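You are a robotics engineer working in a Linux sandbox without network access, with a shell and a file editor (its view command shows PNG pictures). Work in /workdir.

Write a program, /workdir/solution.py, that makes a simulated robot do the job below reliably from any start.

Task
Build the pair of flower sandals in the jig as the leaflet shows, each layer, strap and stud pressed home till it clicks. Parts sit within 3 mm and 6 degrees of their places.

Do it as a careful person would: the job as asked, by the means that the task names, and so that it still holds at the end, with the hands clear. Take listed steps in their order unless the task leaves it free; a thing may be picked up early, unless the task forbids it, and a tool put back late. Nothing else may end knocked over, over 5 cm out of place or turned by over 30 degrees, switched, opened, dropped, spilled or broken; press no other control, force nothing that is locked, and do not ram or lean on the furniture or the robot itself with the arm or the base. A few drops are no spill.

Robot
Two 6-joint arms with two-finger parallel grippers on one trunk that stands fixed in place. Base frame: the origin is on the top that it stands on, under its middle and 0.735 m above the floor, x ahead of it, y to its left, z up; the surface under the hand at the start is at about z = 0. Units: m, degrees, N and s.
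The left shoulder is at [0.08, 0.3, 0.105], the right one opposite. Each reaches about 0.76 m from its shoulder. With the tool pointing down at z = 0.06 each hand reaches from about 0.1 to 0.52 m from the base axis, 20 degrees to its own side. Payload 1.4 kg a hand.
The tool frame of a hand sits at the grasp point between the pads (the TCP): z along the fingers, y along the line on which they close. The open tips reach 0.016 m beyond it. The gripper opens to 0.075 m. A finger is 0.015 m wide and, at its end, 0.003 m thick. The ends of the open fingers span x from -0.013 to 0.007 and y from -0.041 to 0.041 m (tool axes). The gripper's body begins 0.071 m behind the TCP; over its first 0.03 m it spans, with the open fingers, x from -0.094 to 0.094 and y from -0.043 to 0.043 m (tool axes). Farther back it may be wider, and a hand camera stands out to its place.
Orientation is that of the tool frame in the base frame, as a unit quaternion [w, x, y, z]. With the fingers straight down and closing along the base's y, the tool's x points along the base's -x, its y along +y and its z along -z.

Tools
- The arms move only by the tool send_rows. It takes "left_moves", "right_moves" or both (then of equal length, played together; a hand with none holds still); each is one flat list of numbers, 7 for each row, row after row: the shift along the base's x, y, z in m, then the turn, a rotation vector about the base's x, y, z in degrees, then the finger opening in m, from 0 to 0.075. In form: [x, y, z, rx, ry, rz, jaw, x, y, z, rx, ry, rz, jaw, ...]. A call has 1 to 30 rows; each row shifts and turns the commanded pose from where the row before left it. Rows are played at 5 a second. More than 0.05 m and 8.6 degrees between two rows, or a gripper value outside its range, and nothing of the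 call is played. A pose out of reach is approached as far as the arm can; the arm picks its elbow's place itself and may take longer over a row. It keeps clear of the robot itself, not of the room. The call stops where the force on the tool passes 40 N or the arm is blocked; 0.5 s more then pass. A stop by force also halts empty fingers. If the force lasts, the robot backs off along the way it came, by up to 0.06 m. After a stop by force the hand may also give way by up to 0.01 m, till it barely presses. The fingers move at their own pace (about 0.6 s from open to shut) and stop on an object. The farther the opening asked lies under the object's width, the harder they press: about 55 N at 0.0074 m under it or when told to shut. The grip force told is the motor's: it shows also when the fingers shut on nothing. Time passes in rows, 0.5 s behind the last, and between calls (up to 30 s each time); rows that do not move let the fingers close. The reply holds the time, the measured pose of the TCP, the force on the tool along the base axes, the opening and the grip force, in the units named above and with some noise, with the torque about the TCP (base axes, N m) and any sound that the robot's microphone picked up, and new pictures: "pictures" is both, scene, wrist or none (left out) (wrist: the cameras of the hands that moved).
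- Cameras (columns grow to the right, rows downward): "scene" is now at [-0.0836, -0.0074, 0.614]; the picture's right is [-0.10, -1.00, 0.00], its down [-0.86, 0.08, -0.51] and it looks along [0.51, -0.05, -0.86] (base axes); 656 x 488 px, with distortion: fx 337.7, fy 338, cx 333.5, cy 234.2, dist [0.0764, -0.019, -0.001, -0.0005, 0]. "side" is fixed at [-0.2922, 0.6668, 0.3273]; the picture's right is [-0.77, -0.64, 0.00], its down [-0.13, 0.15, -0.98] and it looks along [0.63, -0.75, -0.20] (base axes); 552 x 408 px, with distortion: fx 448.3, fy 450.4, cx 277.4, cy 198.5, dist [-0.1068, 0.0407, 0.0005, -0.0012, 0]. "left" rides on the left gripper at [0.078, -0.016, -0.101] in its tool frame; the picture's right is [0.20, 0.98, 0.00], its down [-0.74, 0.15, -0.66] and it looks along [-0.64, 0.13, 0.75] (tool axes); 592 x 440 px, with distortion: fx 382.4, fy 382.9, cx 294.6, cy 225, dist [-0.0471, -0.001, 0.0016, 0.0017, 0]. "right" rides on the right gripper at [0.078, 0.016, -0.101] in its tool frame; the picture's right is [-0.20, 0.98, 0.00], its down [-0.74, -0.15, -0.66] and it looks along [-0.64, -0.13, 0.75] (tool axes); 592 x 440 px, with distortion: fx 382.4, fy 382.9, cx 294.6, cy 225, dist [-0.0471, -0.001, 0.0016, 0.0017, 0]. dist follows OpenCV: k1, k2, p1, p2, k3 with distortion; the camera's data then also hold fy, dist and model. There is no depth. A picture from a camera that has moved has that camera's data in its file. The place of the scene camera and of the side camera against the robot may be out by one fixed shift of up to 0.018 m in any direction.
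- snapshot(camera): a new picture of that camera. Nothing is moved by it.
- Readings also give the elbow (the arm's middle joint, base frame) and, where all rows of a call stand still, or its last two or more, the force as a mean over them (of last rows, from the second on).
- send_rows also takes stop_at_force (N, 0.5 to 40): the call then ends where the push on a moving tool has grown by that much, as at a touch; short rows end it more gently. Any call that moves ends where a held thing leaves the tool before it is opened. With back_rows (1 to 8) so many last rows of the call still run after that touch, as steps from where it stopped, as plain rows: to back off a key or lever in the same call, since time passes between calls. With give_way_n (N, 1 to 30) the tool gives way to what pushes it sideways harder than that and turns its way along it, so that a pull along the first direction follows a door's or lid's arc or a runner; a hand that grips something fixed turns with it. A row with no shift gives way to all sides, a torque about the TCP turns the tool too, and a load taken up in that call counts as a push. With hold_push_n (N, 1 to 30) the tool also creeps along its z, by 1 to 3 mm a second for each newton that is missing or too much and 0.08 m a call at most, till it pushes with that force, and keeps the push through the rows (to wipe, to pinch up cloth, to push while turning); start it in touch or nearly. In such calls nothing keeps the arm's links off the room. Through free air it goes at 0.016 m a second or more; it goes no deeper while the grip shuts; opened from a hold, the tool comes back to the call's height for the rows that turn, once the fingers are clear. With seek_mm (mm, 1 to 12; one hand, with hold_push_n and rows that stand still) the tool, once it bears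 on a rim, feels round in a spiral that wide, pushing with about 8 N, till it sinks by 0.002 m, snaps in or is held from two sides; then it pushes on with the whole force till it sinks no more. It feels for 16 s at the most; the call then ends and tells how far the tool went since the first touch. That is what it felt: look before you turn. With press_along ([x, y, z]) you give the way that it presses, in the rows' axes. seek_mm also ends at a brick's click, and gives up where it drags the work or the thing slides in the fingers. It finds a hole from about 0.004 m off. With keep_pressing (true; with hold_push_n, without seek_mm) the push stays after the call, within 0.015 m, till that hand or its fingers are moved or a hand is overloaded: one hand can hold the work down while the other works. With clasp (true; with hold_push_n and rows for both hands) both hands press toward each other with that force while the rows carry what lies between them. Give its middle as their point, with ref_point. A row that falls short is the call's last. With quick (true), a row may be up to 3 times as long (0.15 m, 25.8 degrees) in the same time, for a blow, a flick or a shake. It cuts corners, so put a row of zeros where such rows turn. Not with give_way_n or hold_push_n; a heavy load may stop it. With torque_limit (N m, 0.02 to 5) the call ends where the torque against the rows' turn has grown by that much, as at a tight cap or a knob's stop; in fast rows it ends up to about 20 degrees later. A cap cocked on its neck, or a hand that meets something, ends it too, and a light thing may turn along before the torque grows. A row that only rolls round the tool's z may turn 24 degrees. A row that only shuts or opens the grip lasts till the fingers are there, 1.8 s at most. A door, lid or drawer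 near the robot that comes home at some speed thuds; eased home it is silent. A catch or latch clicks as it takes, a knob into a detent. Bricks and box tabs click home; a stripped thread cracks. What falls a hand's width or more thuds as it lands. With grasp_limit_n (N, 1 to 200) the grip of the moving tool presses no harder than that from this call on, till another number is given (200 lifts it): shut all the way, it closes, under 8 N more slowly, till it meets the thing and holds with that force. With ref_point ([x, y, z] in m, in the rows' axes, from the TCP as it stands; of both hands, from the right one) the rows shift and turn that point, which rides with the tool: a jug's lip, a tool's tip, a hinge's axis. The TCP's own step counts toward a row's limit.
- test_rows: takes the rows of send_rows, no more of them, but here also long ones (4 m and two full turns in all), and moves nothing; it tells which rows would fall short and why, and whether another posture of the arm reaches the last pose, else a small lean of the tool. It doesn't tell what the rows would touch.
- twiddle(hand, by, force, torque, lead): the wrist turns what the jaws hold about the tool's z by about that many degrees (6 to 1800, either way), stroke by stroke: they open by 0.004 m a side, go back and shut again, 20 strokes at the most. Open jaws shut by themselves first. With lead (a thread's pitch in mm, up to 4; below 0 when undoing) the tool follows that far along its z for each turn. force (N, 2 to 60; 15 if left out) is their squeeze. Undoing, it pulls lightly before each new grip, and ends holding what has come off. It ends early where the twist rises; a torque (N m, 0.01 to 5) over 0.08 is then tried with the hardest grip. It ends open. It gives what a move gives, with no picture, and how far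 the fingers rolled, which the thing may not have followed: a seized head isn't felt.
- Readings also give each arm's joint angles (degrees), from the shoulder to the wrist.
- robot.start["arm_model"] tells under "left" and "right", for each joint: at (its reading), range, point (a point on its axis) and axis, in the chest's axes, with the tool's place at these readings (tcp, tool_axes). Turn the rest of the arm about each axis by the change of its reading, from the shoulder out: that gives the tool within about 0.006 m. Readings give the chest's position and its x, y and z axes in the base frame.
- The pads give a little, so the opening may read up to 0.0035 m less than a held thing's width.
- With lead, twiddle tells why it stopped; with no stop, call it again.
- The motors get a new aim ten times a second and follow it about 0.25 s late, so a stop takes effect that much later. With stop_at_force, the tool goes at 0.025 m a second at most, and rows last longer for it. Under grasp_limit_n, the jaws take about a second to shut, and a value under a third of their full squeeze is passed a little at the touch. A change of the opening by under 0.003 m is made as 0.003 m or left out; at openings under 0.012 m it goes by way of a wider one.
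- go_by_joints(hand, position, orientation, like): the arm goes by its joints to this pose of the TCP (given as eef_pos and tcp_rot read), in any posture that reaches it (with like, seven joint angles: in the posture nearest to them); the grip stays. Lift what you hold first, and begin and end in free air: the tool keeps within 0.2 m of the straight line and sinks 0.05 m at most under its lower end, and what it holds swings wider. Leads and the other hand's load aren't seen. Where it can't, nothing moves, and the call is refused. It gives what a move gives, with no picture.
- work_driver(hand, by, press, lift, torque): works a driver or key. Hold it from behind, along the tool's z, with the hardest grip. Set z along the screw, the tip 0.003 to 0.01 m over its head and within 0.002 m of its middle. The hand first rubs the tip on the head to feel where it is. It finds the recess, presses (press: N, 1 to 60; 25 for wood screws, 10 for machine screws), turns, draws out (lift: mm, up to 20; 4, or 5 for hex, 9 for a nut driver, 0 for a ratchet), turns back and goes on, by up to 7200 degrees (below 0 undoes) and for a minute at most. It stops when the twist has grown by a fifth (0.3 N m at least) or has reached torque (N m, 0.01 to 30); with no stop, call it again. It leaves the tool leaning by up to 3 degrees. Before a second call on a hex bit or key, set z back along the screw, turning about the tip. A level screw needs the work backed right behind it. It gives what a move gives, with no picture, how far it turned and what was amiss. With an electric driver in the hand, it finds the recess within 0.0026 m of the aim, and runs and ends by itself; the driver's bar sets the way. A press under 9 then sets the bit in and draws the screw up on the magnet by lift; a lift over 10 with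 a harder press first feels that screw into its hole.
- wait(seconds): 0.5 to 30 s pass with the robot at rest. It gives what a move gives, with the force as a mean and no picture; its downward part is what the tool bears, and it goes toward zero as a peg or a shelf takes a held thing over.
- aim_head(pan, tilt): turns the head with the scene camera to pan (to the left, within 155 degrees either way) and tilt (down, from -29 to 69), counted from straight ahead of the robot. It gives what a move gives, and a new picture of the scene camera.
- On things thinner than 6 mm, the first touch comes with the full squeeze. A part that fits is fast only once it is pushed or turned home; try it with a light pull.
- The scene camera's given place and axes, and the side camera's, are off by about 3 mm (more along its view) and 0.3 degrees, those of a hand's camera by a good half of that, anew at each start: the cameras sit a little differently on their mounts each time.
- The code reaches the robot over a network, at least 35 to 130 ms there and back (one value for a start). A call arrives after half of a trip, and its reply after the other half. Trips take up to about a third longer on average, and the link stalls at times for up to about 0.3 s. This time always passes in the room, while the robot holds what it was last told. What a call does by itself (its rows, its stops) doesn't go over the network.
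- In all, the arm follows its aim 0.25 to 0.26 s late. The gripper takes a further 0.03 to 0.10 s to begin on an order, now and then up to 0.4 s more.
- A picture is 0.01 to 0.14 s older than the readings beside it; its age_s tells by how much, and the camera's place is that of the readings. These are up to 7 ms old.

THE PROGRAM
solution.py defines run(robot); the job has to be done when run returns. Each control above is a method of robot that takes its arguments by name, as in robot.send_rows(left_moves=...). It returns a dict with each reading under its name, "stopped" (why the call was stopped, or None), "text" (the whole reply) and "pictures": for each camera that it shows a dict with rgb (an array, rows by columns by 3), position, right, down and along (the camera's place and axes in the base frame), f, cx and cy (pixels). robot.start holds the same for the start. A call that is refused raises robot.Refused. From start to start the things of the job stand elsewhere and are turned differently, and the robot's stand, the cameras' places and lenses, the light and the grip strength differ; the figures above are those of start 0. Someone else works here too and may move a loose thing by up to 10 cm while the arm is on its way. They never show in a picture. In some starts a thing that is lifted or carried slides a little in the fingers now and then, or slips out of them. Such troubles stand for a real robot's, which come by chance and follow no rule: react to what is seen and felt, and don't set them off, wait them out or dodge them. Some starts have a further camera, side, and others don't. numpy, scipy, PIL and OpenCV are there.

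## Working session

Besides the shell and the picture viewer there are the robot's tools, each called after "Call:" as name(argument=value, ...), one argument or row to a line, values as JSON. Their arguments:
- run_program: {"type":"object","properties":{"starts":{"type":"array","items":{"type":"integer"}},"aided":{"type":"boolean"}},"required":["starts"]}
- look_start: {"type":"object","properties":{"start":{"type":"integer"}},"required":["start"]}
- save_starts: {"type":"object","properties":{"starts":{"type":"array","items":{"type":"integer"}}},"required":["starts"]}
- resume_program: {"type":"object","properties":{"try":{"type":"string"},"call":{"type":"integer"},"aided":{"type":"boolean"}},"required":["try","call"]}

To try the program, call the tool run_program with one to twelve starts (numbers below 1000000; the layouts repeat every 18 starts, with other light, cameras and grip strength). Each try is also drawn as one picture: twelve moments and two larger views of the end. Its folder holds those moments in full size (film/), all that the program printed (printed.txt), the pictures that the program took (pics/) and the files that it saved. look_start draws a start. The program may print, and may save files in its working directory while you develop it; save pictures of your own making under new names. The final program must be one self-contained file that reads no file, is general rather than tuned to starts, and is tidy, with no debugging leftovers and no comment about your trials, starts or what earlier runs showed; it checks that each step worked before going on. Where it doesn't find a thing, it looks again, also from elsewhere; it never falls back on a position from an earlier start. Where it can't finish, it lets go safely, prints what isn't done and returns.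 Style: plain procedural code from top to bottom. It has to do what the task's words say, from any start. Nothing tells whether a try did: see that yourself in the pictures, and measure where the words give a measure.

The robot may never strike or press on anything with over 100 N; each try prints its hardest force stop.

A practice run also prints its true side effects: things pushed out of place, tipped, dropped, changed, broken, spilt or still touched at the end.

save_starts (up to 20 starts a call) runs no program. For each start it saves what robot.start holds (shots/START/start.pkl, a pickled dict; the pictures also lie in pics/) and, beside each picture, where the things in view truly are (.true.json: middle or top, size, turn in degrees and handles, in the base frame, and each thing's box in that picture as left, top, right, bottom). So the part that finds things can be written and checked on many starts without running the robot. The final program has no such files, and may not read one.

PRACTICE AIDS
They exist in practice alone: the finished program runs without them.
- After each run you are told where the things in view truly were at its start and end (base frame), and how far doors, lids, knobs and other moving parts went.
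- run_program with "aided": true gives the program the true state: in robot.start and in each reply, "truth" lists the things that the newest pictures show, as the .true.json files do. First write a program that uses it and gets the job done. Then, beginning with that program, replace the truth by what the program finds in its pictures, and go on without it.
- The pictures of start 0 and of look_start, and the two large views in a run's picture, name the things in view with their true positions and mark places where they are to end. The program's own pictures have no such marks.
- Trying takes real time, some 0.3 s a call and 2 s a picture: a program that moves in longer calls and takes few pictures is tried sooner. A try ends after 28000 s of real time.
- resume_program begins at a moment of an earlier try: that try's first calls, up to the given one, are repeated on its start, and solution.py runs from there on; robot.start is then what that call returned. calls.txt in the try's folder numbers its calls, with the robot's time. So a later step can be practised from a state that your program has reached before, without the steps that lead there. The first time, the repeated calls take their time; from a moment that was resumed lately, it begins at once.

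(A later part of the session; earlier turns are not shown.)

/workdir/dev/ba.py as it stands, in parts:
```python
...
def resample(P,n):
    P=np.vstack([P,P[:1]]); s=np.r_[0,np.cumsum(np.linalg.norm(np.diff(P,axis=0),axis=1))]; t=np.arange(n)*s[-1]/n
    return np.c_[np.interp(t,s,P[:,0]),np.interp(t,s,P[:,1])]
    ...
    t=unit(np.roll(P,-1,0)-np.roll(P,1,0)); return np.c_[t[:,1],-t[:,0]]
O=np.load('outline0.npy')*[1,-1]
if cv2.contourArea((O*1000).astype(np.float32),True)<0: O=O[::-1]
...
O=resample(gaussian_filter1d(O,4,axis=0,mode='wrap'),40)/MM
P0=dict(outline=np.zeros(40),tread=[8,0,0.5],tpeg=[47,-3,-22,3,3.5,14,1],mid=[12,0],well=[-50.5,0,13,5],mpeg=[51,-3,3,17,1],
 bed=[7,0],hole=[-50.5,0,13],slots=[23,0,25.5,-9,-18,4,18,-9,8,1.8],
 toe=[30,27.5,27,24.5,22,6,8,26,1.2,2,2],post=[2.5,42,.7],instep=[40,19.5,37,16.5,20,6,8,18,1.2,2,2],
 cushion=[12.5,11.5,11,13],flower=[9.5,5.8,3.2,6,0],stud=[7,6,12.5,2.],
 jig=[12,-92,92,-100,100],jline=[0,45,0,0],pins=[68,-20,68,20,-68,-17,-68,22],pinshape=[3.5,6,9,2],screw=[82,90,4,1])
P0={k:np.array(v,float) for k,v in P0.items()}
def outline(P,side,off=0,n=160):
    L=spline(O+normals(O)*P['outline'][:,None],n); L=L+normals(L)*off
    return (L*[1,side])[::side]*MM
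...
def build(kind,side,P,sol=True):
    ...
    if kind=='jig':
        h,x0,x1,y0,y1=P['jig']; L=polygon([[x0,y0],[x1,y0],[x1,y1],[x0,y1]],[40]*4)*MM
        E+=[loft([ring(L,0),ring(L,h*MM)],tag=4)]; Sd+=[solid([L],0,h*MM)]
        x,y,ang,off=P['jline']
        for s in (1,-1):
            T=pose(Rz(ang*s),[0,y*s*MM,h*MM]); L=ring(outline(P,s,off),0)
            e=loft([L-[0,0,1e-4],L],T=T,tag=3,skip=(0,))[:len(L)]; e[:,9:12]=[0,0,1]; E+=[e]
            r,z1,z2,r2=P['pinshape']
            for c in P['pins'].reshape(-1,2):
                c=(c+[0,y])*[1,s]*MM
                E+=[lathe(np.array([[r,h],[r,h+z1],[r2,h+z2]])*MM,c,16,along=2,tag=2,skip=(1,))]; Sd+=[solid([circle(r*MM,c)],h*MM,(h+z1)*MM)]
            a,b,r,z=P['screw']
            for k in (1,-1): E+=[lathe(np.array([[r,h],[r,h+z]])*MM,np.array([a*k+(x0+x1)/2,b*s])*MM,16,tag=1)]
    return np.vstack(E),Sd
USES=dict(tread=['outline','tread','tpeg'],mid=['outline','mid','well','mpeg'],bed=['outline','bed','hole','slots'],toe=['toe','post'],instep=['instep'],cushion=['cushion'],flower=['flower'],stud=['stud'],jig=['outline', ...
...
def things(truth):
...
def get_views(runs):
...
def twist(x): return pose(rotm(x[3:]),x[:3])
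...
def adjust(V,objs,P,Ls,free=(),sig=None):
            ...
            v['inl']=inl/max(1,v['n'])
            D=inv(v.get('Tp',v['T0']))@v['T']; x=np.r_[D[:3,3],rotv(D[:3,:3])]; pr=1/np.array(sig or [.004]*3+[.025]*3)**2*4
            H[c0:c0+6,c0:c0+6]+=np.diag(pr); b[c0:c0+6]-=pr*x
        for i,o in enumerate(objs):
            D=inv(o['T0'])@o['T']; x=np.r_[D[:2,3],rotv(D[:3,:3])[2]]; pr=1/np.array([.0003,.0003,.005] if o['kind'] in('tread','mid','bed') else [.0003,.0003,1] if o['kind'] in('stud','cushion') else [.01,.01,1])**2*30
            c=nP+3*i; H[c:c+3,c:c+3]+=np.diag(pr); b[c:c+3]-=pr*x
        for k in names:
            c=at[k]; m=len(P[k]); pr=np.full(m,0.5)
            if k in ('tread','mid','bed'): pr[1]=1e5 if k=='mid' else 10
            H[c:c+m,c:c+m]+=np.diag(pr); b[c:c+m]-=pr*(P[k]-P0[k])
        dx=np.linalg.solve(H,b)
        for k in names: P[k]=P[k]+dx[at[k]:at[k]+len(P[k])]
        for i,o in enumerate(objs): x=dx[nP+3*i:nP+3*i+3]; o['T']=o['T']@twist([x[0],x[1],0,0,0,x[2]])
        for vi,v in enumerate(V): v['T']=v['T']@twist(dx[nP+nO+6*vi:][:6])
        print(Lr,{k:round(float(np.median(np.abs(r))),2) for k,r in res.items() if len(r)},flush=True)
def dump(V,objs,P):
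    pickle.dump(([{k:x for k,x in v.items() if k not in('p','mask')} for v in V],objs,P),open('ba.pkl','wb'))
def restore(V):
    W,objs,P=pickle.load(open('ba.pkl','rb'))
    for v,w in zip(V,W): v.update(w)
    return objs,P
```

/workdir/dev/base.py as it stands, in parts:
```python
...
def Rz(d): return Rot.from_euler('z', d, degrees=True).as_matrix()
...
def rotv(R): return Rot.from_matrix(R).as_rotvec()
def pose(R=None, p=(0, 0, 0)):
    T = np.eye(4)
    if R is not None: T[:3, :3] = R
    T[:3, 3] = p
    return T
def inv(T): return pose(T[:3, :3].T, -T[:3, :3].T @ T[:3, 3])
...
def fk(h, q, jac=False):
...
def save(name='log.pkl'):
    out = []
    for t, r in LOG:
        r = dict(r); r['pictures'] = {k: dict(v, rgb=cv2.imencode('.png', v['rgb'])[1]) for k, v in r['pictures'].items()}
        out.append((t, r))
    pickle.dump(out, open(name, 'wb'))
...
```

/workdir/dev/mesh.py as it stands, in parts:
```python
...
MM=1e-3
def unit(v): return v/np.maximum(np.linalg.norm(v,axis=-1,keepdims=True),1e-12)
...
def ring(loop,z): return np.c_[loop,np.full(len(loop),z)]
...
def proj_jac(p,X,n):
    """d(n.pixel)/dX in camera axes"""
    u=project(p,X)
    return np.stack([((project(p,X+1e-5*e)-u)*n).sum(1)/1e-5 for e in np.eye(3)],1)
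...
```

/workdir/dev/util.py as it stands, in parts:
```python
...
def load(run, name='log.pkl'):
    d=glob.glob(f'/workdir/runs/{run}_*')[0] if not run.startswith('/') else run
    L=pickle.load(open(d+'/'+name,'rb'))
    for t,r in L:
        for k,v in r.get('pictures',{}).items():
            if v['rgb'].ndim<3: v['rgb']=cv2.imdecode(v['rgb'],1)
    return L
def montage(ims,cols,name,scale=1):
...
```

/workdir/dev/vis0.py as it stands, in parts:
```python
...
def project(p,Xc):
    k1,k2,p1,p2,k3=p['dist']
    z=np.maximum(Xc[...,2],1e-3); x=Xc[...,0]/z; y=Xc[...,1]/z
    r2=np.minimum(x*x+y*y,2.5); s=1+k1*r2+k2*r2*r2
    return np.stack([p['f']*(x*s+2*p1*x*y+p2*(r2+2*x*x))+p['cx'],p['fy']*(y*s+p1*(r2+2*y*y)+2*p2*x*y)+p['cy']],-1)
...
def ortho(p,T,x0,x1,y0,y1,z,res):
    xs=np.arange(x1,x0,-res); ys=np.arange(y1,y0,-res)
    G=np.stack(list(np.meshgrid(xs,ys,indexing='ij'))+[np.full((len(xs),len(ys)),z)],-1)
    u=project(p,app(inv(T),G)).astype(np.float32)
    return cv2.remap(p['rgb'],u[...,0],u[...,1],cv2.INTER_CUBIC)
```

View /workdir/view/a.png

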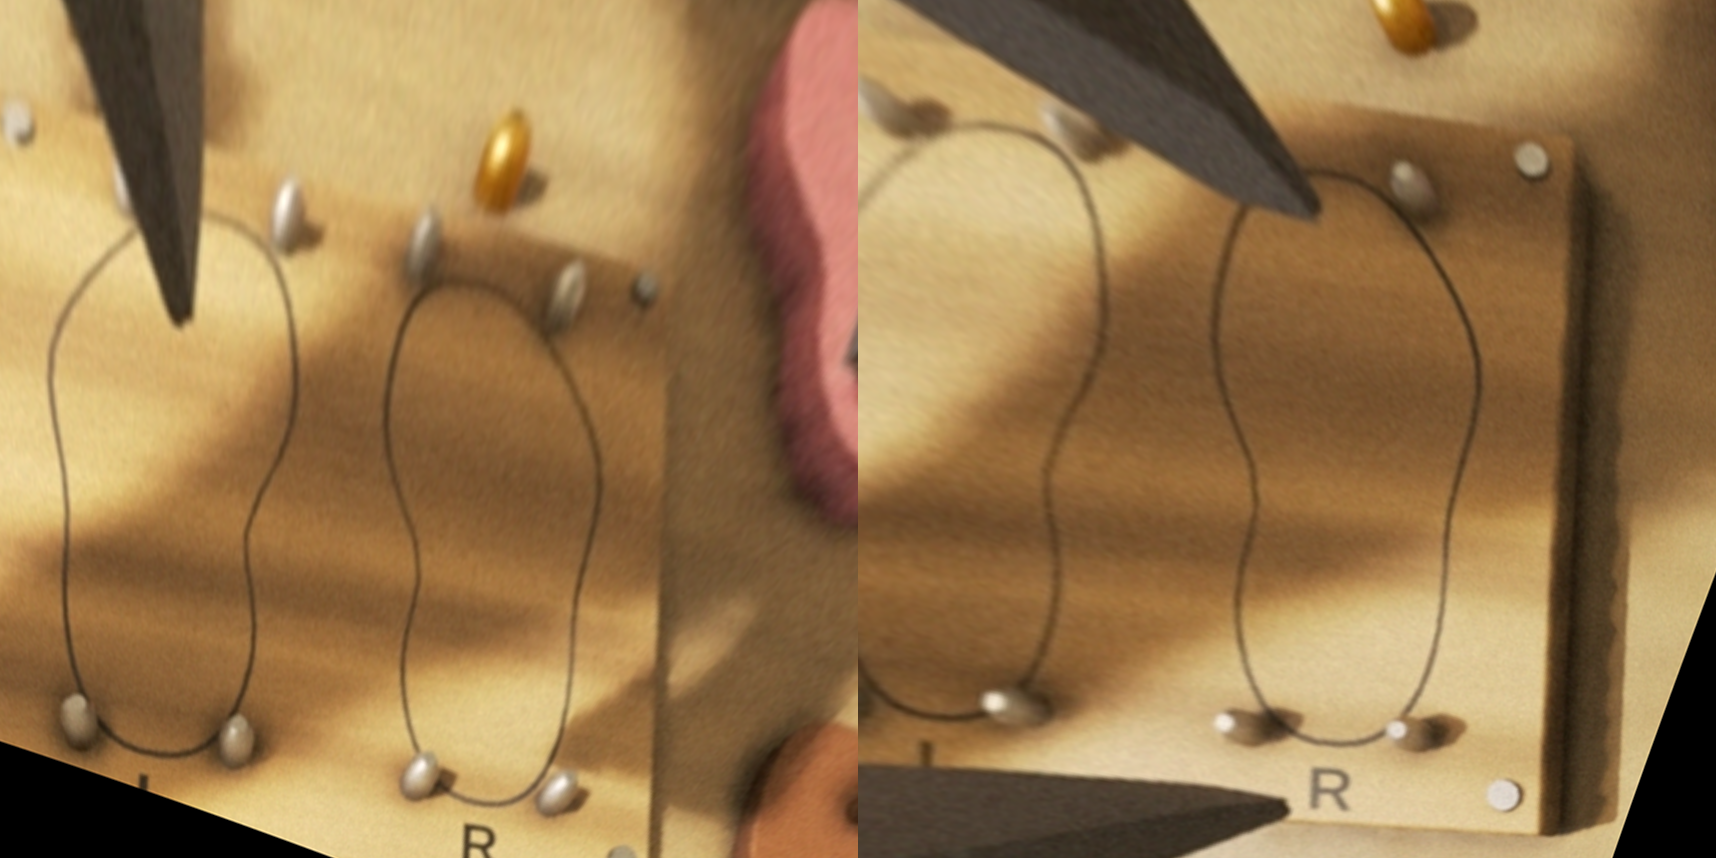

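```bash
cd /workdir/dev; cat > ba2.py <<'EOF'
from ba import *
from scipy.spatial import cKDTree
from scipy.optimize import least_squares
V,truth=get_views(['003','004']); objs,P=restore(V)
J=[v for v in V if v['tag']=='jig']
def ridge(v):
    g=np.log(cv2.GaussianBlur(v['p']['rgb'].astype(np.float32).mean(2),(0,0),1.0)+10)
    xx,yy,xy=cv2.Sobel(g,-1,2,0)/4,cv2.Sobel(g,-1,0,2)/4,cv2.Sobel(g,-1,1,1)/4
    l=(xx+yy)/2+np.hypot((xx-yy)/2,xy); a=0.5*np.arctan2(2*xy,xx-yy)
    bh=cv2.morphologyEx(g,cv2.MORPH_BLACKHAT,np.ones((7,7)))
    y,x=np.nonzero((l>0.02)&(bh>0.07)&(v['mask']>5))
    return np.c_[x,y].astype(float),np.c_[np.cos(a[y,x]),np.sin(a[y,x])]
P['outline']=gaussian_filter1d(P['outline'],1.0,mode='wrap')
def lines(P,ang):
    return np.vstack([app(pose(Rz(ang*s),[0,47*s*MM,.012]),ring(outline(P,s,0),0)) for s in (1,-1)])
TJ=pose(None,[0.32,-0.04,0])
def fitview(v,X,Tn,x,scales):
    pts,nr=v['ridge']; tree=v['tree']; p=v['p']
    for sc in scales:
        T=inv(v['T0']@twist(x))@TJ; Xc=app(T,X); u=project(p,Xc); t=unit(project(p,app(T,X+Tn*1e-4))-u); n=np.c_[t[:,1],-t[:,0]]
        q=np.clip(np.round(u).astype(int),0,[591,439]); ok=v['mask'][q[:,1],q[:,0]]>5
        d,j=tree.query(u[ok],k=12); dd=d+1000*(np.abs((nr[j]*n[ok,None]).sum(2))<0.85); b=dd.argmin(1); i=np.arange(len(j)); dd=dd[i,b]; j=j[i,b]
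        r=((pts[j]-u[ok])*n[ok]).sum(1); w=1/(1+(dd/sc)**2)**2
        Jx=proj_jac(p,Xc[ok],n[ok]); Jc=np.c_[-Jx,-np.cross(Xc[ok],Jx)]; pr=1/np.array([.008]*3+[.05]*3)**2*sc**2
        x=x+np.linalg.solve(Jc.T@(Jc*w[:,None])+np.diag(pr),Jc.T@(w*r)-pr*x)
    return x,(1/(1+(dd/3)**2)).mean()
X=lines(P,0); Tn=unit(np.vstack([np.roll(a,-1,0)-np.roll(a,1,0) for a in (X[:160],X[160:])]))
for v in J:
    v['ridge']=ridge(v); v['tree']=cKDTree(v['ridge'][0])
    best=max((fitview(v,X[::2],Tn[::2],np.array([0,0,0,a,b,0]),[20,20,12,12,8,8,5,5]) for a in (-.07,0,.07) for b in (-.07,0,.07)),key=lambda r:r[1])
    v['T']=v['T0']@twist(best[0]); v['sc']=best[1]; del v['ridge'],v['tree']
print(np.array([v['sc'] for v in J]))
jig=dict(kind='jig',side=1,T=TJ,T0=TJ.copy(),name='jig')
P['jline']=np.array([0,47,0,0.]); P0['jline']=P['jline'].copy()
import ba
old=ba.build
def only_lines(kind,side,P):
    E,Sd=old(kind,side,P); 
    if kind=='jig': E[E[:,12]!=3,12]=-1; Sd=[]
    return E,Sd
ba.build=only_lines
G=[v for v in J if v['sc']>0.5]
adjust(G,[jig],P,[8,8,6,6,5,4,3,3,2,2],free=['outline','jline'],sig=[.02]*3+[.1]*3)
print(P['outline'],P['jline'],np.array([v['inl'] for v in G]))
acc=[]
for v in G:
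    if v['inl']<0.7: continue
    T=inv(jig['T'])@v['T']; im=ortho(v['p'],T,-.11,.11,-.12,.12,.012,0.00025).astype(np.float32)
    m=ortho(dict(v['p'],rgb=v['mask']),T,-.11,.11,-.12,.12,.012,0.00025)
    im[m<4]=np.nan; acc.append(im.astype(np.float16))
montage([np.nan_to_num(np.nanmedian(np.array(acc[::2]),0)).astype(np.uint8)],1,'a')
objs.append(jig); dump(V,objs,P)
EOF
cp ba.pkl ba_1.pkl; time python3 ba2.py 2>&1 | grep -v Warn
```

```text
[0.79 0.81 0.76 0.81 0.8  0.74 0.81 0.8  0.82 0.85 0.78 0.8  0.77 0.82 0.78 0.78 0.75 0.74 0.79 0.77 0.81 0.74 0.76 0.74 0.85 0.71 0.75 0.76 0.78 0.81 0.82 0.79 0.75 0.73 0.74 0.81 0.78 0.79 0.77
 0.72 0.86 0.7  0.79 0.72 0.64 0.84 0.78 0.76 0.74 0.83 0.77 0.79 0.73 0.8  0.73 0.8  0.78 0.79 0.77 0.79 0.78]
8 {'jig': 1.46}
8 {'jig': 0.35}
6 {'jig': 0.07}
6 {'jig': 0.06}
5 {'jig': 0.06}
4 {'jig': 0.06}
3 {'jig': 0.06}
3 {'jig': 0.06}
2 {'jig': 0.06}
2 {'jig': 0.06}
[ 0.41  0.67  1.75  1.34  0.67  0.16 -0.03 -0.44 -0.9  -1.24 -1.51 -1.57 -1.27 -0.96 -0.43 -0.27 -0.1   0.38  1.69  2.01  0.93  0.37  0.03 -1.31 -3.63 -3.32 -0.85  0.45  0.58  0.58  0.43  0.21  0.24
  0.25  0.62  0.66  0.77  0.89  0.65  0.62] [ 0.   47.93 -5.05 -0.48] [0.99 0.99 0.96 0.99 0.95 0.85 0.99 0.94 0.93 0.96 0.91 0.97 0.99 0.96 0.94 0.98 0.97 0.98 1.   0.99 0.92 0.95 1.   0.99 0.96 0.97 0.94 0.94 0.96 0.95 0.96 0.93 0.96 0.94 0.97 0.99 0.9  0.99 0.95
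 0.86 0.91 0.82 0.98 0.96 0.98 1.   0.98 1.   0.94 0.99 0.96 0.98 0.95 0.98 0.97 0.97 0.93 0.98 0.97 0.98 0.93]
real	0m14.096s
user	0m12.891s
sys	0m1.885s
```

View /workdir/view/a.png

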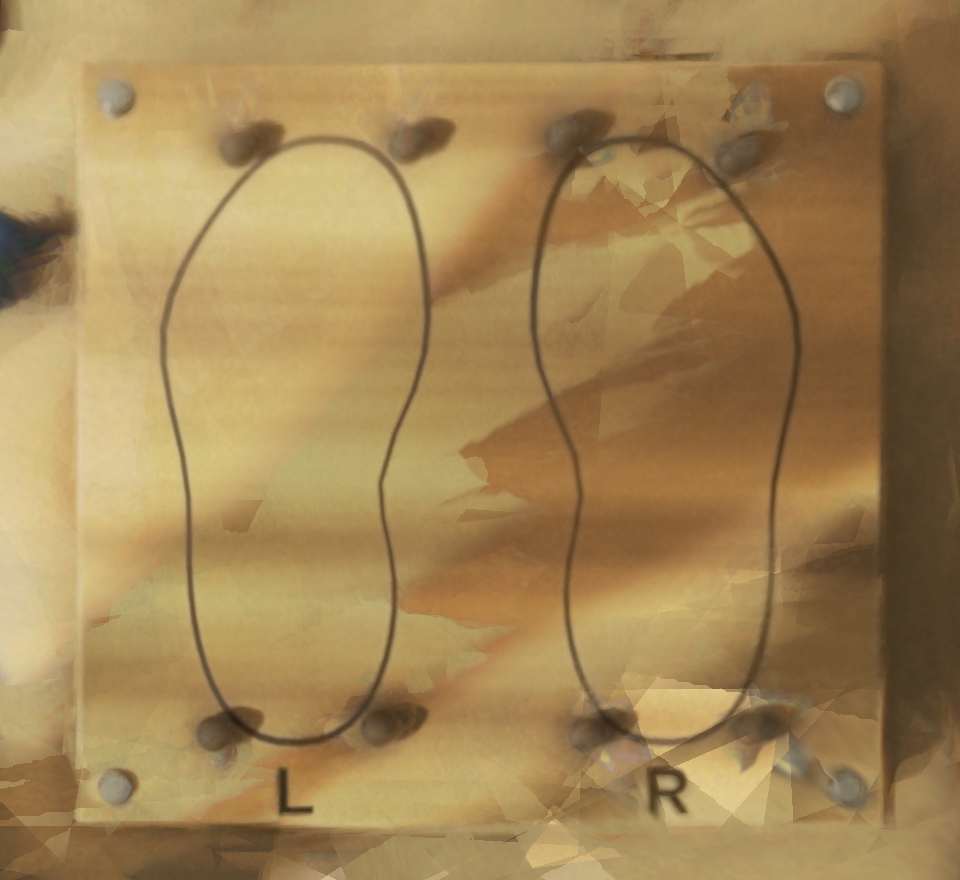

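```bash
cd /workdir/dev; cat > t.py <<'EOF'
from ba import *
W,objs,P=pickle.load(open('ba.pkl','rb'))
L=outline(P,1,P['jline'][3],640)@Rz(P['jline'][2])[:2,:2].T/MM
lo,hi=L.min(0),L.max(0); print(lo,hi,hi-lo); L-=(lo+hi)/2; L*=151/(hi-lo)[0]
L=np.roll(L,-L[:,0].argmin(),0); np.save('outline1.npy',resample(L,48))
print(P['jline'][1]+(lo+hi)/2)
EOF
python3 t.py; python3 - <<'EOF'
s=open('/workdir/dev/ba.py').read()
a=s.index("O=np.load('outline0"); b=s.index("P0=dict(")
s=s[:a]+"O=np.load('outline1.npy')\n"+s[b:]
s=s.replace("outline=np.zeros(40)","outline=np.zeros(48)")
s=s.replace("jig=[12,-92,92,-100,100],jline=[0,45,0,0],pins=[68,-20,68,20,-68,-17,-68,22],pinshape=[3.5,6,9,2],screw=[82,90,4,1]","jig=[12,-95.5,95,-101,101],jline=[0,46.3,0,0],pins=[73.2,59.2,74.2,17.5,-73.7,66.2,-71,25,76.2,-21.5,71.2,-64.5,-73.7,-27,-70.5,-68],pinshape=[4,6,10,2],screw=[86.2,91,4,1]")
s=s.replace("for c in P['pins'].reshape(-1,2):\n                c=(c+[0,y])*[1,s]*MM","for c in P['pins'].reshape(2,4,2)[(1-s)//2]:\n                c=c*MM")
s=s.replace("np.array([a*k+(x0+x1)/2,b*s])","np.array([a*k+x,b*s])")
s=s.replace("tpeg=[47,-3,-22,3,3.5,14,1]","tpeg=[47,-1,-22,2,3.5,14,1]").replace("well=[-50.5,0,13,5],mpeg=[51,-3,3,17,1]","well=[-50,5,13,6],mpeg=[51,-3,3,17,1]").replace("hole=[-50.5,0,13],slots=[23,0,25.5,-9,-18,4,18,-9,8,1.8]","hole=[-50,5,13],slots=[23,0,25.5,-10,-18,3,18,-10,8,1.8]")
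s=s.replace("if k in ('tread','mid','bed'): pr[1]=1e5 if k=='mid' else 10","if k in ('tread','mid','bed'): pr[1]=1e6 if k=='mid' else 10\n            if k=='jline': pr[2]=1e7")
open('/workdir/dev/ba.py','w').write(s)
EOF
cat > armfit.py <<'EOF'
from ba import *
def gravity(h,q):
    T,J,pt=fk(h,q,True)
    coms=[(pt[1]+pt[2])/2,(pt[2]+pt[3])/2,pt[4],pt[5],app(T,np.array([-0.044,0,-0.09]))]; ms=[1.2,1.0,0.4,0.35,0.7]
    tau=np.zeros(6)
    for k,(c,m) in enumerate(zip(coms,ms)):
        for j in range(k+2): tau[j]+=J[3:,j]@np.cross(c-pt[j],[0,0,-9.81*m])
    return tau
def joint_err(v):
    T,J,_=fk(v['h'],v['q'],True); Tt=v['T']@inv(v['M'])
    e=np.r_[Tt[:3,3]-v['Tt'][:3,3],rotv(Tt[:3,:3]@v['Tt'][:3,:3].T)]
    return np.linalg.solve(J,e),e
EOF
cat > ba3.py <<'EOF'
from armfit import *
V,truth=get_views(['003','004']); objs,P=restore(V); jig=objs[-1]
objs=things(truth)+[jig]; P={k:v.copy() for k,v in P0.items()}
J=[v for v in V if v['tag']=='jig']
adjust(J,[jig],P,[5,4,3,3,2,2],free=USES['jig'][2:],sig=[.02]*3+[.1]*3)
for k in USES['jig'][1:]: print(k,P[k])
print(jig['T'][:3,3],np.degrees(rotv(jig['T'][:3,:3])))
for h in ('left','right'):
    print(h)
    for i,v in enumerate(V):
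        if v['tag']=='jig' and v['h']==h and i%2==0:
            dq,e=joint_err(v); print(np.degrees(v['q']).round(0),np.sign(v['q']-V[i-1]['q']).astype(int),np.degrees(dq).round(1),(e[:3]*1000).round(1),np.degrees(e[3:]).round(1),gravity(h,v['q']).round(1)[1:])
dump(V,objs,P)
EOF
cp ba.pkl ba_2.pkl; time python3 ba3.py
```

```text
[-75.55 -34.68] [75.22 31.41] [150.77  66.09]
[47.76 46.3 ]
5 {'jig': 0.4}
4 {'jig': 0.28}
3 {'jig': 0.23}
3 {'jig': 0.21}
2 {'jig': 0.16}
2 {'jig': 0.15}
jig [  12.   -95.5   95.  -101.   101. ]
jline [-0.43 46.35  0.   -0.01]
pins [ 73.03  60.55  73.75  18.31 -73.3   66.53 -71.99  25.45  75.81 -20.7   70.71 -63.22 -73.29 -26.6  -71.91 -67.71]
pinshape [4.5  5.4  9.09 1.97]
screw [86.1  91.13  3.99  1.47]
[ 0.31 -0.04  0.  ] [ 0.    0.   -1.23]
left
[ 56.  36.  60.  83.  90. -48.] [ 1  1 -1  1  1  1] [ 1.5 -1.4  2.3 -2.8  3.4 -1.1] [ 2.6 -4.2  0.7] [ 0.3 -3.9 -2.6] [ 9.6  4.9  0.2  0.  -0. ]
[ 70.  40.  63.  85. 114. -71.] [ 1  1  1  1  1 -1] [ 1.8 -1.1  2.5 -3.1  3.3 -0.7] [-1.6 -8.2  2.2] [-0.3 -3.5 -2.9] [ 9.8  4.8 -0.1 -0.3  0. ]
[ 30.  25.  84.  77.  58. -92.] [-1  1 -1  1 -1 -1] [ 0.9 -0.5  0.4 -1.6  3.2 -2.1] [ 6.5  0.2 -2.1] [ 1.2 -3.9 -3. ] [ 8.2  4.8 -0.   0.3 -0. ]
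[ 68.  21.  79.  64. 105.  35.] [ 1 -1  1 -1  1  1] [ 2.1 -1.1  1.9 -2.3  3.6 -0.8] [-2.3 -2.8  0.1] [ 0.2 -3.9 -1.9] [ 8.3  5.4  0.6 -0.2 -0. ]
[ 67.  43.  57.  71. 109.  37.] [ 1  1 -1  1  1 -1] [ 1.9 -1.2  2.7 -3.1  3.6 -0.9] [-2.2 -4.5 -0.8] [ 0.2 -3.9 -2.2] [10.6  5.2  0.4 -0.2 -0. ]
[ 57.  10. 103.  48.  87. -21.] [-1  1 -1  1 -1 -1] [ 1.8 -1.3  1.5 -2.1  3.4 -1.2] [ 1.2 -1.9  1.8] [ 0.4 -4.1 -1.8] [ 6.8  5.5  0.7  0.  -0. ]
[ 61.  31.  64.  81. 110.  73.] [ 1 -1 -1  1  1  1] [ 2.  -1.   1.6 -2.3  3.4 -0.8] [-1.5 -4.7  0.6] [ 0.6 -3.7 -2.5] [ 9.1  5.   0.3 -0.2 -0. ]
[ 35.  30.  71.  74.  62. -57.] [-1  1 -1  1 -1 -1] [ 0.9 -0.7  0.7 -1.6  3.2 -1.7] [ 5.8  0.  -1. ] [ 1.3 -4.  -2.2] [ 9.   5.1  0.3  0.3 -0. ]
[47. 36. 68. 82. 90. 47.] [ 1  1 -1  1  1  1] [ 1.4 -0.9  1.5 -2.6  3.5 -1.2] [ 3.6 -1.2 -3.7] [ 0.8 -3.9 -2.9] [ 9.5  4.8 -0.   0.   0. ]
[ 55.  30.  75.  79.  88. -92.] [-1  1 -1  1  1  1] [ 1.7 -1.2  1.8 -2.6  3.2 -1.2] [ 1.6 -5.8  1.5] [ 0.1 -3.7 -3.1] [ 8.8  4.9  0.   0.  -0. ]
[59. 22. 78. 67. 87. 33.] [ 1  1 -1  1 -1  1] [ 1.8 -1.3  1.7 -2.3  3.7 -1. ] [-0.3 -1.7 -1.3] [ 0.4 -4.3 -2. ] [ 8.3  5.4  0.5  0.  -0. ]
[ 58.  35.  58.  85.  82. -64.] [ 1  1 -1  1  1  1] [ 1.8 -1.6  2.6 -2.9  3.4 -1. ] [ 0.1 -5.   0.4] [ 0.1 -4.  -2.7] [ 9.4  4.9  0.2  0.1 -0. ]
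[ 57.  43.  57.  86.  78. -83.] [ 1  1 -1  1 -1 -1] [ 1.5 -1.2  2.4 -3.   3.4 -1. ] [ 2.2 -4.6 -2.1] [ 0.1 -3.8 -2.8] [10.2  4.8 -0.   0.1 -0. ]
[ 53.  17. 104.  33.  80. -10.] [-1 -1  1 -1 -1 -1] [ 1.6 -1.   1.4 -2.1  3.3 -1.5] [ 0.4 -2.   0. ] [ 0.7 -4.  -1.4] [ 7.8  5.5  0.9  0.1 -0. ]
[ 52.  19.  99.  41.  71. -35.] [ 1 -1  1 -1  1  1] [ 1.4 -1.   1.4 -2.   3.3 -1.5] [ 2.  -1.7 -0.4] [ 0.5 -4.1 -1.6] [ 7.9  5.4  0.7  0.2 -0. ]
[ 39.  24.  89.  58.  67. -39.] [ 1 -1  1 -1  1  1] [ 1.  -0.8  1.  -1.9  3.2 -1.7] [ 5.8  0.3 -1.6] [ 1.2 -4.  -2.1] [ 8.4  5.1  0.4  0.2 -0. ]
right
[ 68.  37.  65.  83. 122.  92.] [ 1  1 -1  1  1  1] [-1.7  5.4 -7.7  6.6  2.6 -3.7] [17.3 -9.  -0.9] [-6.6  0.2  1.7] [ 9.6  4.8  0.  -0.3  0. ]
[ 54.  19.  84.  84.  97. -40.] [ 1 -1  1 -1 -1 -1] [-1.2  4.4 -5.2  5.1  2.5 -3.1] [13.5 -6.5  3.7] [-5.   1.   2.2] [ 7.4  4.8 -0.  -0.1 -0. ]
[ 41.  14.  92.  72.  84. -68.] [ 1  1 -1  1  1 -1] [-1.   4.3 -4.9  5.1  2.1 -2.9] [ 9.5 -8.4 -0.5] [-4.4  1.7  1.8] [6.9 5.  0.2 0.1 0. ]
[ 24.  17.  94.  81.  63. -94.] [-1  1 -1  1 -1 -1] [-0.2  4.2 -4.9  4.7  1.9 -2.2] [ 6.4 -4.5 -0.7] [-2.6  2.1  2.1] [ 6.9  4.6 -0.2  0.3  0. ]
[ 30.  -8. 122.  48.  60. -73.] [-1 -1  1 -1 -1 -1] [-0.1  4.2 -2.8  3.1  2.3 -2.2] [ 5.5 -5.5 -9.6] [-4.1  1.6  1. ] [4.3 5.4 0.6 0.3 0. ]
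[ 53.   4. 110.  48.  93.  24.] [ 1 -1  1 -1 -1  1] [-1.4  4.2 -3.8  4.5  2.2 -3.5] [ 12.  -12.3  -6.8] [-6.   0.6  1.1] [ 5.9  5.4  0.7 -0.   0. ]
[34. 23. 86. 70. 85. 21.] [-1 -1  1 -1 -1  1] [-0.3  4.7 -5.9  5.9  2.3 -2.5] [ 6.3 -8.  -1.3] [-4.4  2.3  2.1] [ 8.   5.   0.2  0.1 -0. ]
[43. 27. 79. 82. 90. 40.] [-1 -1  1  1 -1  1] [-0.6  4.9 -6.7  6.1  2.4 -2.6] [ 9.3 -7.6  1.6] [-4.4  1.8  2.4] [ 8.4  4.7 -0.1 -0.   0. ]
[40. 36. 72. 80. 96. 82.] [ 1  1 -1  1  1  1] [-0.9  5.4 -8.   7.   2.2 -2.7] [ 8.9 -9.  -0.6] [-4.4  2.3  2.1] [ 9.3  4.7 -0.1 -0.1  0. ]
[ 62.  20.  84.  73. 118.  64.] [ 1  1 -1  1  1  1] [-1.5  4.4 -5.1  5.2  2.4 -3.6] [ 13.7 -11.   -0.5] [-6.6  0.6  1.6] [ 7.8  5.   0.2 -0.3  0. ]
[ 59.  40.  61.  84.  90. -46.] [-1  1 -1  1 -1 -1] [-1.3  5.6 -8.5  7.3  2.5 -3.3] [16.3 -7.1  1.1] [-4.9  0.4  2.3] [ 9.9  4.8  0.   0.  -0. ]
[ 60.  33.  75.  80. 122.  82.] [ 1  1 -1  1  1 -1] [-1.5  5.1 -7.1  6.2  2.5 -3.3] [14.5 -9.1  1.5] [-6.2  1.2  1.7] [ 9.   4.8 -0.1 -0.3  0. ]
[46. 30. 74. 79. 92. 91.] [ 1  1  1 -1  1  1] [-1.1  5.3 -7.4  6.7  2.4 -2.9] [10.6 -9.7 -3.6] [-4.9  1.6  2. ] [ 8.9  4.9  0.1 -0.   0. ]
[ 54.   2. 109.  48.  86.  -8.] [ 1 -1  1 -1  1  1] [-1.5  4.1 -3.5  4.5  2.1 -3.6] [ 13.  -11.6  -7.3] [-5.8  0.1  1.1] [5.8 5.5 0.8 0.  0. ]
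real	0m3.382s
user	0m5.300s
sys	0m0.205s
```

```bash
cd /workdir/dev; cat > t.py <<'EOF'
from armfit import *
V,truth=get_views(['003','004']); objs,P=restore(V); jig=objs[-1]
def design(v,prev,terms):
    T,J,pt=fk(v['h'],v['q'],True); tau=gravity(v['h'],v['q']); cols=[]; names=[]
    def add(n,c): cols.append(c); names.append(n)
    for j in range(6): add('o%d'%j,J[:,j]*np.radians(1))
    if 'sag' in terms:
        for j in range(1,5): add('k%d'%j,J[:,j]*tau[j]*np.radians(1))
    if 'back' in terms:
        for j in range(6): add('b%d'%j,J[:,j]*np.sign(v['q']-prev['q'])[j]*np.radians(1))
    if 'sgn' in terms:
        for j in range(3,5): add('g%d'%j,J[:,j]*np.tanh(tau[j]/0.1)*np.radians(1))
    if 'gain' in terms:
        for j in range(6): add('s%d'%j,J[:,j]*(v['q'][j]-[0.7,.5,1.3,1.2,1.57,0][j])*np.radians(1))
    if 'tool' in terms:
        for j in range(3): add('t%d'%j,np.r_[T[:3,j]*MM,0,0,0])
        for j in range(2): add('r%d'%j,np.r_[0,0,0,T[:3,j]]*np.radians(1))
    if 'base' in terms:
        for j in range(3): add('p%d'%j,np.r_[np.eye(3)[j]*MM,0,0,0])
        for j in range(2): add('w%d'%j,np.r_[np.cross(np.eye(3)[j],T[:3,3]-pt[0]),np.eye(3)[j]]*np.radians(1))
    return np.array(cols).T,names
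for terms in ([],['sag'],['sag','back'],['sag','sgn'],['sag','gain'],['sag','tool'],['sag','base'],['sag','base','tool','back']):
  print(terms)
  for h in ('left','right'):
    A=[];b=[]
    for i,v in enumerate(V):
        if v['tag']=='jig' and v['h']==h:
            D,names=design(v,V[i-1],terms); e=joint_err(v)[1]; p=v['Tt'][:3,3]
            G=np.c_[np.vstack([np.eye(3),np.zeros((3,3))])*MM,np.r_[np.cross([0,0,1],p-jig['T'][:3,3]),0,0,1]*np.radians(1)]
            w=np.array([1000]*3+[57.3*3]*3); A.append(np.c_[D,G]*w[:,None]); b.append(e*w)
    A=np.vstack(A);b=np.concatenate(b); x=np.linalg.solve(A.T@A+0.01*np.eye(A.shape[1]),A.T@b); r=(b-A@x).reshape(-1,6)
    print('  ',h,r.std(0)/[1,1,1,3,3,3],' '.join('%s %.2f'%(n,a) for n,a in zip(names+['X','Y','Z','A'],x)))
EOF
python3 t.py
```

```text
[]
   left [1.3  0.87 1.13 0.17 0.1  0.17] o0 1.40 o1 0.58 o2 0.40 o3 -2.85 o4 3.30 o5 -1.08 X -4.82 Y 5.04 Z 5.17 A -0.35
   right [1.38 1.24 0.6  0.26 0.15 0.14] o0 -0.97 o1 0.28 o2 1.12 o3 3.18 o4 2.29 o5 -2.58 X 13.01 Y 13.67 Z 3.23 A 0.42
['sag']
   left [0.88 0.73 0.92 0.15 0.16 0.17] o0 1.46 o1 0.36 o2 -5.32 o3 -1.99 o4 3.29 o5 -1.13 k1 0.06 k2 0.89 k3 0.02 k4 0.37 X -5.15 Y 6.10 Z 2.13 A -0.21
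   right [0.81 0.76 0.55 0.21 0.11 0.14] o0 -0.98 o1 0.27 o2 -2.98 o3 4.26 o4 2.28 o5 -2.84 k1 0.03 k2 0.52 k3 0.66 k4 0.05 X 12.11 Y 12.72 Z -1.55 A 0.17
['sag', 'back']
   left [0.83 0.65 0.85 0.16 0.15 0.13] o0 1.49 o1 0.68 o2 -4.85 o3 -2.12 o4 3.31 o5 -1.11 k1 0.05 k2 0.76 k3 0.22 k4 0.30 b0 -0.07 b1 0.02 b2 0.13 b3 0.14 b4 -0.02 b5 -0.06 X -5.69 Y 6.90 Z 2.66 A -0.21
   right [0.67 0.62 0.58 0.2  0.12 0.1 ] o0 -0.96 o1 0.70 o2 -3.24 o3 4.15 o4 2.28 o5 -2.85 k1 0.01 k2 0.54 k3 0.63 k4 0.13 b0 -0.09 b1 0.08 b2 0.12 b3 0.09 b4 0.00 b5 -0.04 X 11.44 Y 11.96 Z -0.69 A 0.15
['sag', 'sgn']
   left [0.88 0.72 0.92 0.15 0.16 0.17] o0 1.46 o1 0.35 o2 -5.33 o3 -1.95 o4 3.29 o5 -1.13 k1 0.06 k2 0.89 k3 0.06 k4 0.30 g3 -0.03 g4 0.02 X -5.12 Y 6.10 Z 1.97 A -0.21
   right [0.81 0.76 0.55 0.2  0.11 0.14] o0 -0.98 o1 0.30 o2 -2.96 o3 4.17 o4 2.28 o5 -2.84 k1 0.03 k2 0.53 k3 0.52 k4 0.11 g3 0.07 g4 -0.02 X 12.07 Y 12.71 Z -1.10 A 0.18
['sag', 'gain']
   left [0.78 0.74 0.83 0.13 0.11 0.17] o0 1.43 o1 2.92 o2 -6.31 o3 -1.70 o4 3.30 o5 -1.17 k1 -0.22 k2 1.00 k3 0.13 k4 1.43 s0 0.26 s1 2.38 s2 0.62 s3 0.63 s4 0.82 s5 -0.06 X -5.08 Y 6.31 Z 0.99 A -0.16
   right [0.65 0.65 0.54 0.17 0.09 0.15] o0 -1.03 o1 0.89 o2 -2.53 o3 4.28 o4 2.26 o5 -2.85 k1 -0.02 k2 0.35 k3 0.90 k4 -0.53 s0 0.25 s1 0.84 s2 0.80 s3 0.93 s4 -0.16 s5 0.03 X 11.91 Y 12.52 Z -1.64 A 0.19
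['sag', 'tool']
   left [0.85 0.63 0.91 0.11 0.07 0.18] o0 1.45 o1 0.01 o2 -4.30 o3 -1.61 o4 3.27 o5 -1.07 k1 0.07 k2 0.68 k3 0.10 k4 0.25 t0 0.07 t1 -0.31 t2 -1.93 r0 -0.13 r1 -0.13 X -4.06 Y 4.71 Z -1.58 A -0.31
   right [0.76 0.63 0.45 0.12 0.09 0.14] o0 -1.06 o1 0.10 o2 -1.27 o3 4.39 o4 2.20 o5 -2.81 k1 0.02 k2 0.22 k3 0.61 k4 -0.53 t0 -0.05 t1 0.37 t2 -3.43 r0 0.13 r1 -0.04 X 13.04 Y 13.82 Z -5.53 A 0.30
['sag', 'base']
   left [0.75 0.66 0.45 0.13 0.14 0.13] o0 1.16 o1 1.40 o2 -2.24 o3 -2.15 o4 2.62 o5 -0.89 k1 0.05 k2 0.38 k3 0.35 k4 1.20 p0 -1.78 p1 2.02 p2 0.46 w0 -0.70 w1 -1.45 X -1.78 Y 2.02 Z 0.46 A -0.64
   right [0.71 0.71 0.31 0.15 0.08 0.13] o0 -1.12 o1 1.20 o2 -1.19 o3 4.22 o4 1.99 o5 -2.73 k1 0.05 k2 0.25 k3 0.91 k4 1.20 p0 7.14 p1 7.40 p2 -1.37 w0 0.85 w1 -1.27 X 7.14 Y 7.40 Z -1.37 A 0.40
['sag', 'base', 'tool', 'back']
   left [0.66 0.59 0.34 0.06 0.06 0.08] o0 1.17 o1 0.90 o2 -1.62 o3 -1.89 o4 2.63 o5 -0.84 k1 0.04 k2 0.20 k3 0.39 k4 0.69 b0 -0.08 b1 -0.01 b2 0.05 b3 0.04 b4 -0.02 b5 -0.05 t0 0.04 t1 -0.22 t2 -1.97 r0 -0.10 r1 -0.15 p0 -1.87 p1 2.11 p2 -0.67 w0 -0.14 w1 -1.04 X -1.87 Y 2.11 Z -0.67 A -0.71
   right [0.48 0.43 0.32 0.07 0.06 0.07] o0 -1.16 o1 1.06 o2 -0.48 o3 4.32 o4 1.95 o5 -2.78 k1 0.02 k2 0.07 k3 0.75 k4 0.68 b0 -0.12 b1 0.03 b2 0.09 b3 0.05 b4 -0.01 b5 -0.03 t0 -0.13 t1 0.44 t2 -2.86 r0 0.04 r1 -0.10 p0 6.95 p1 7.11 p2 -2.55 w0 0.48 w1 -0.92 X 6.95 Y 7.11 Z -2.55 A 0.41
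```

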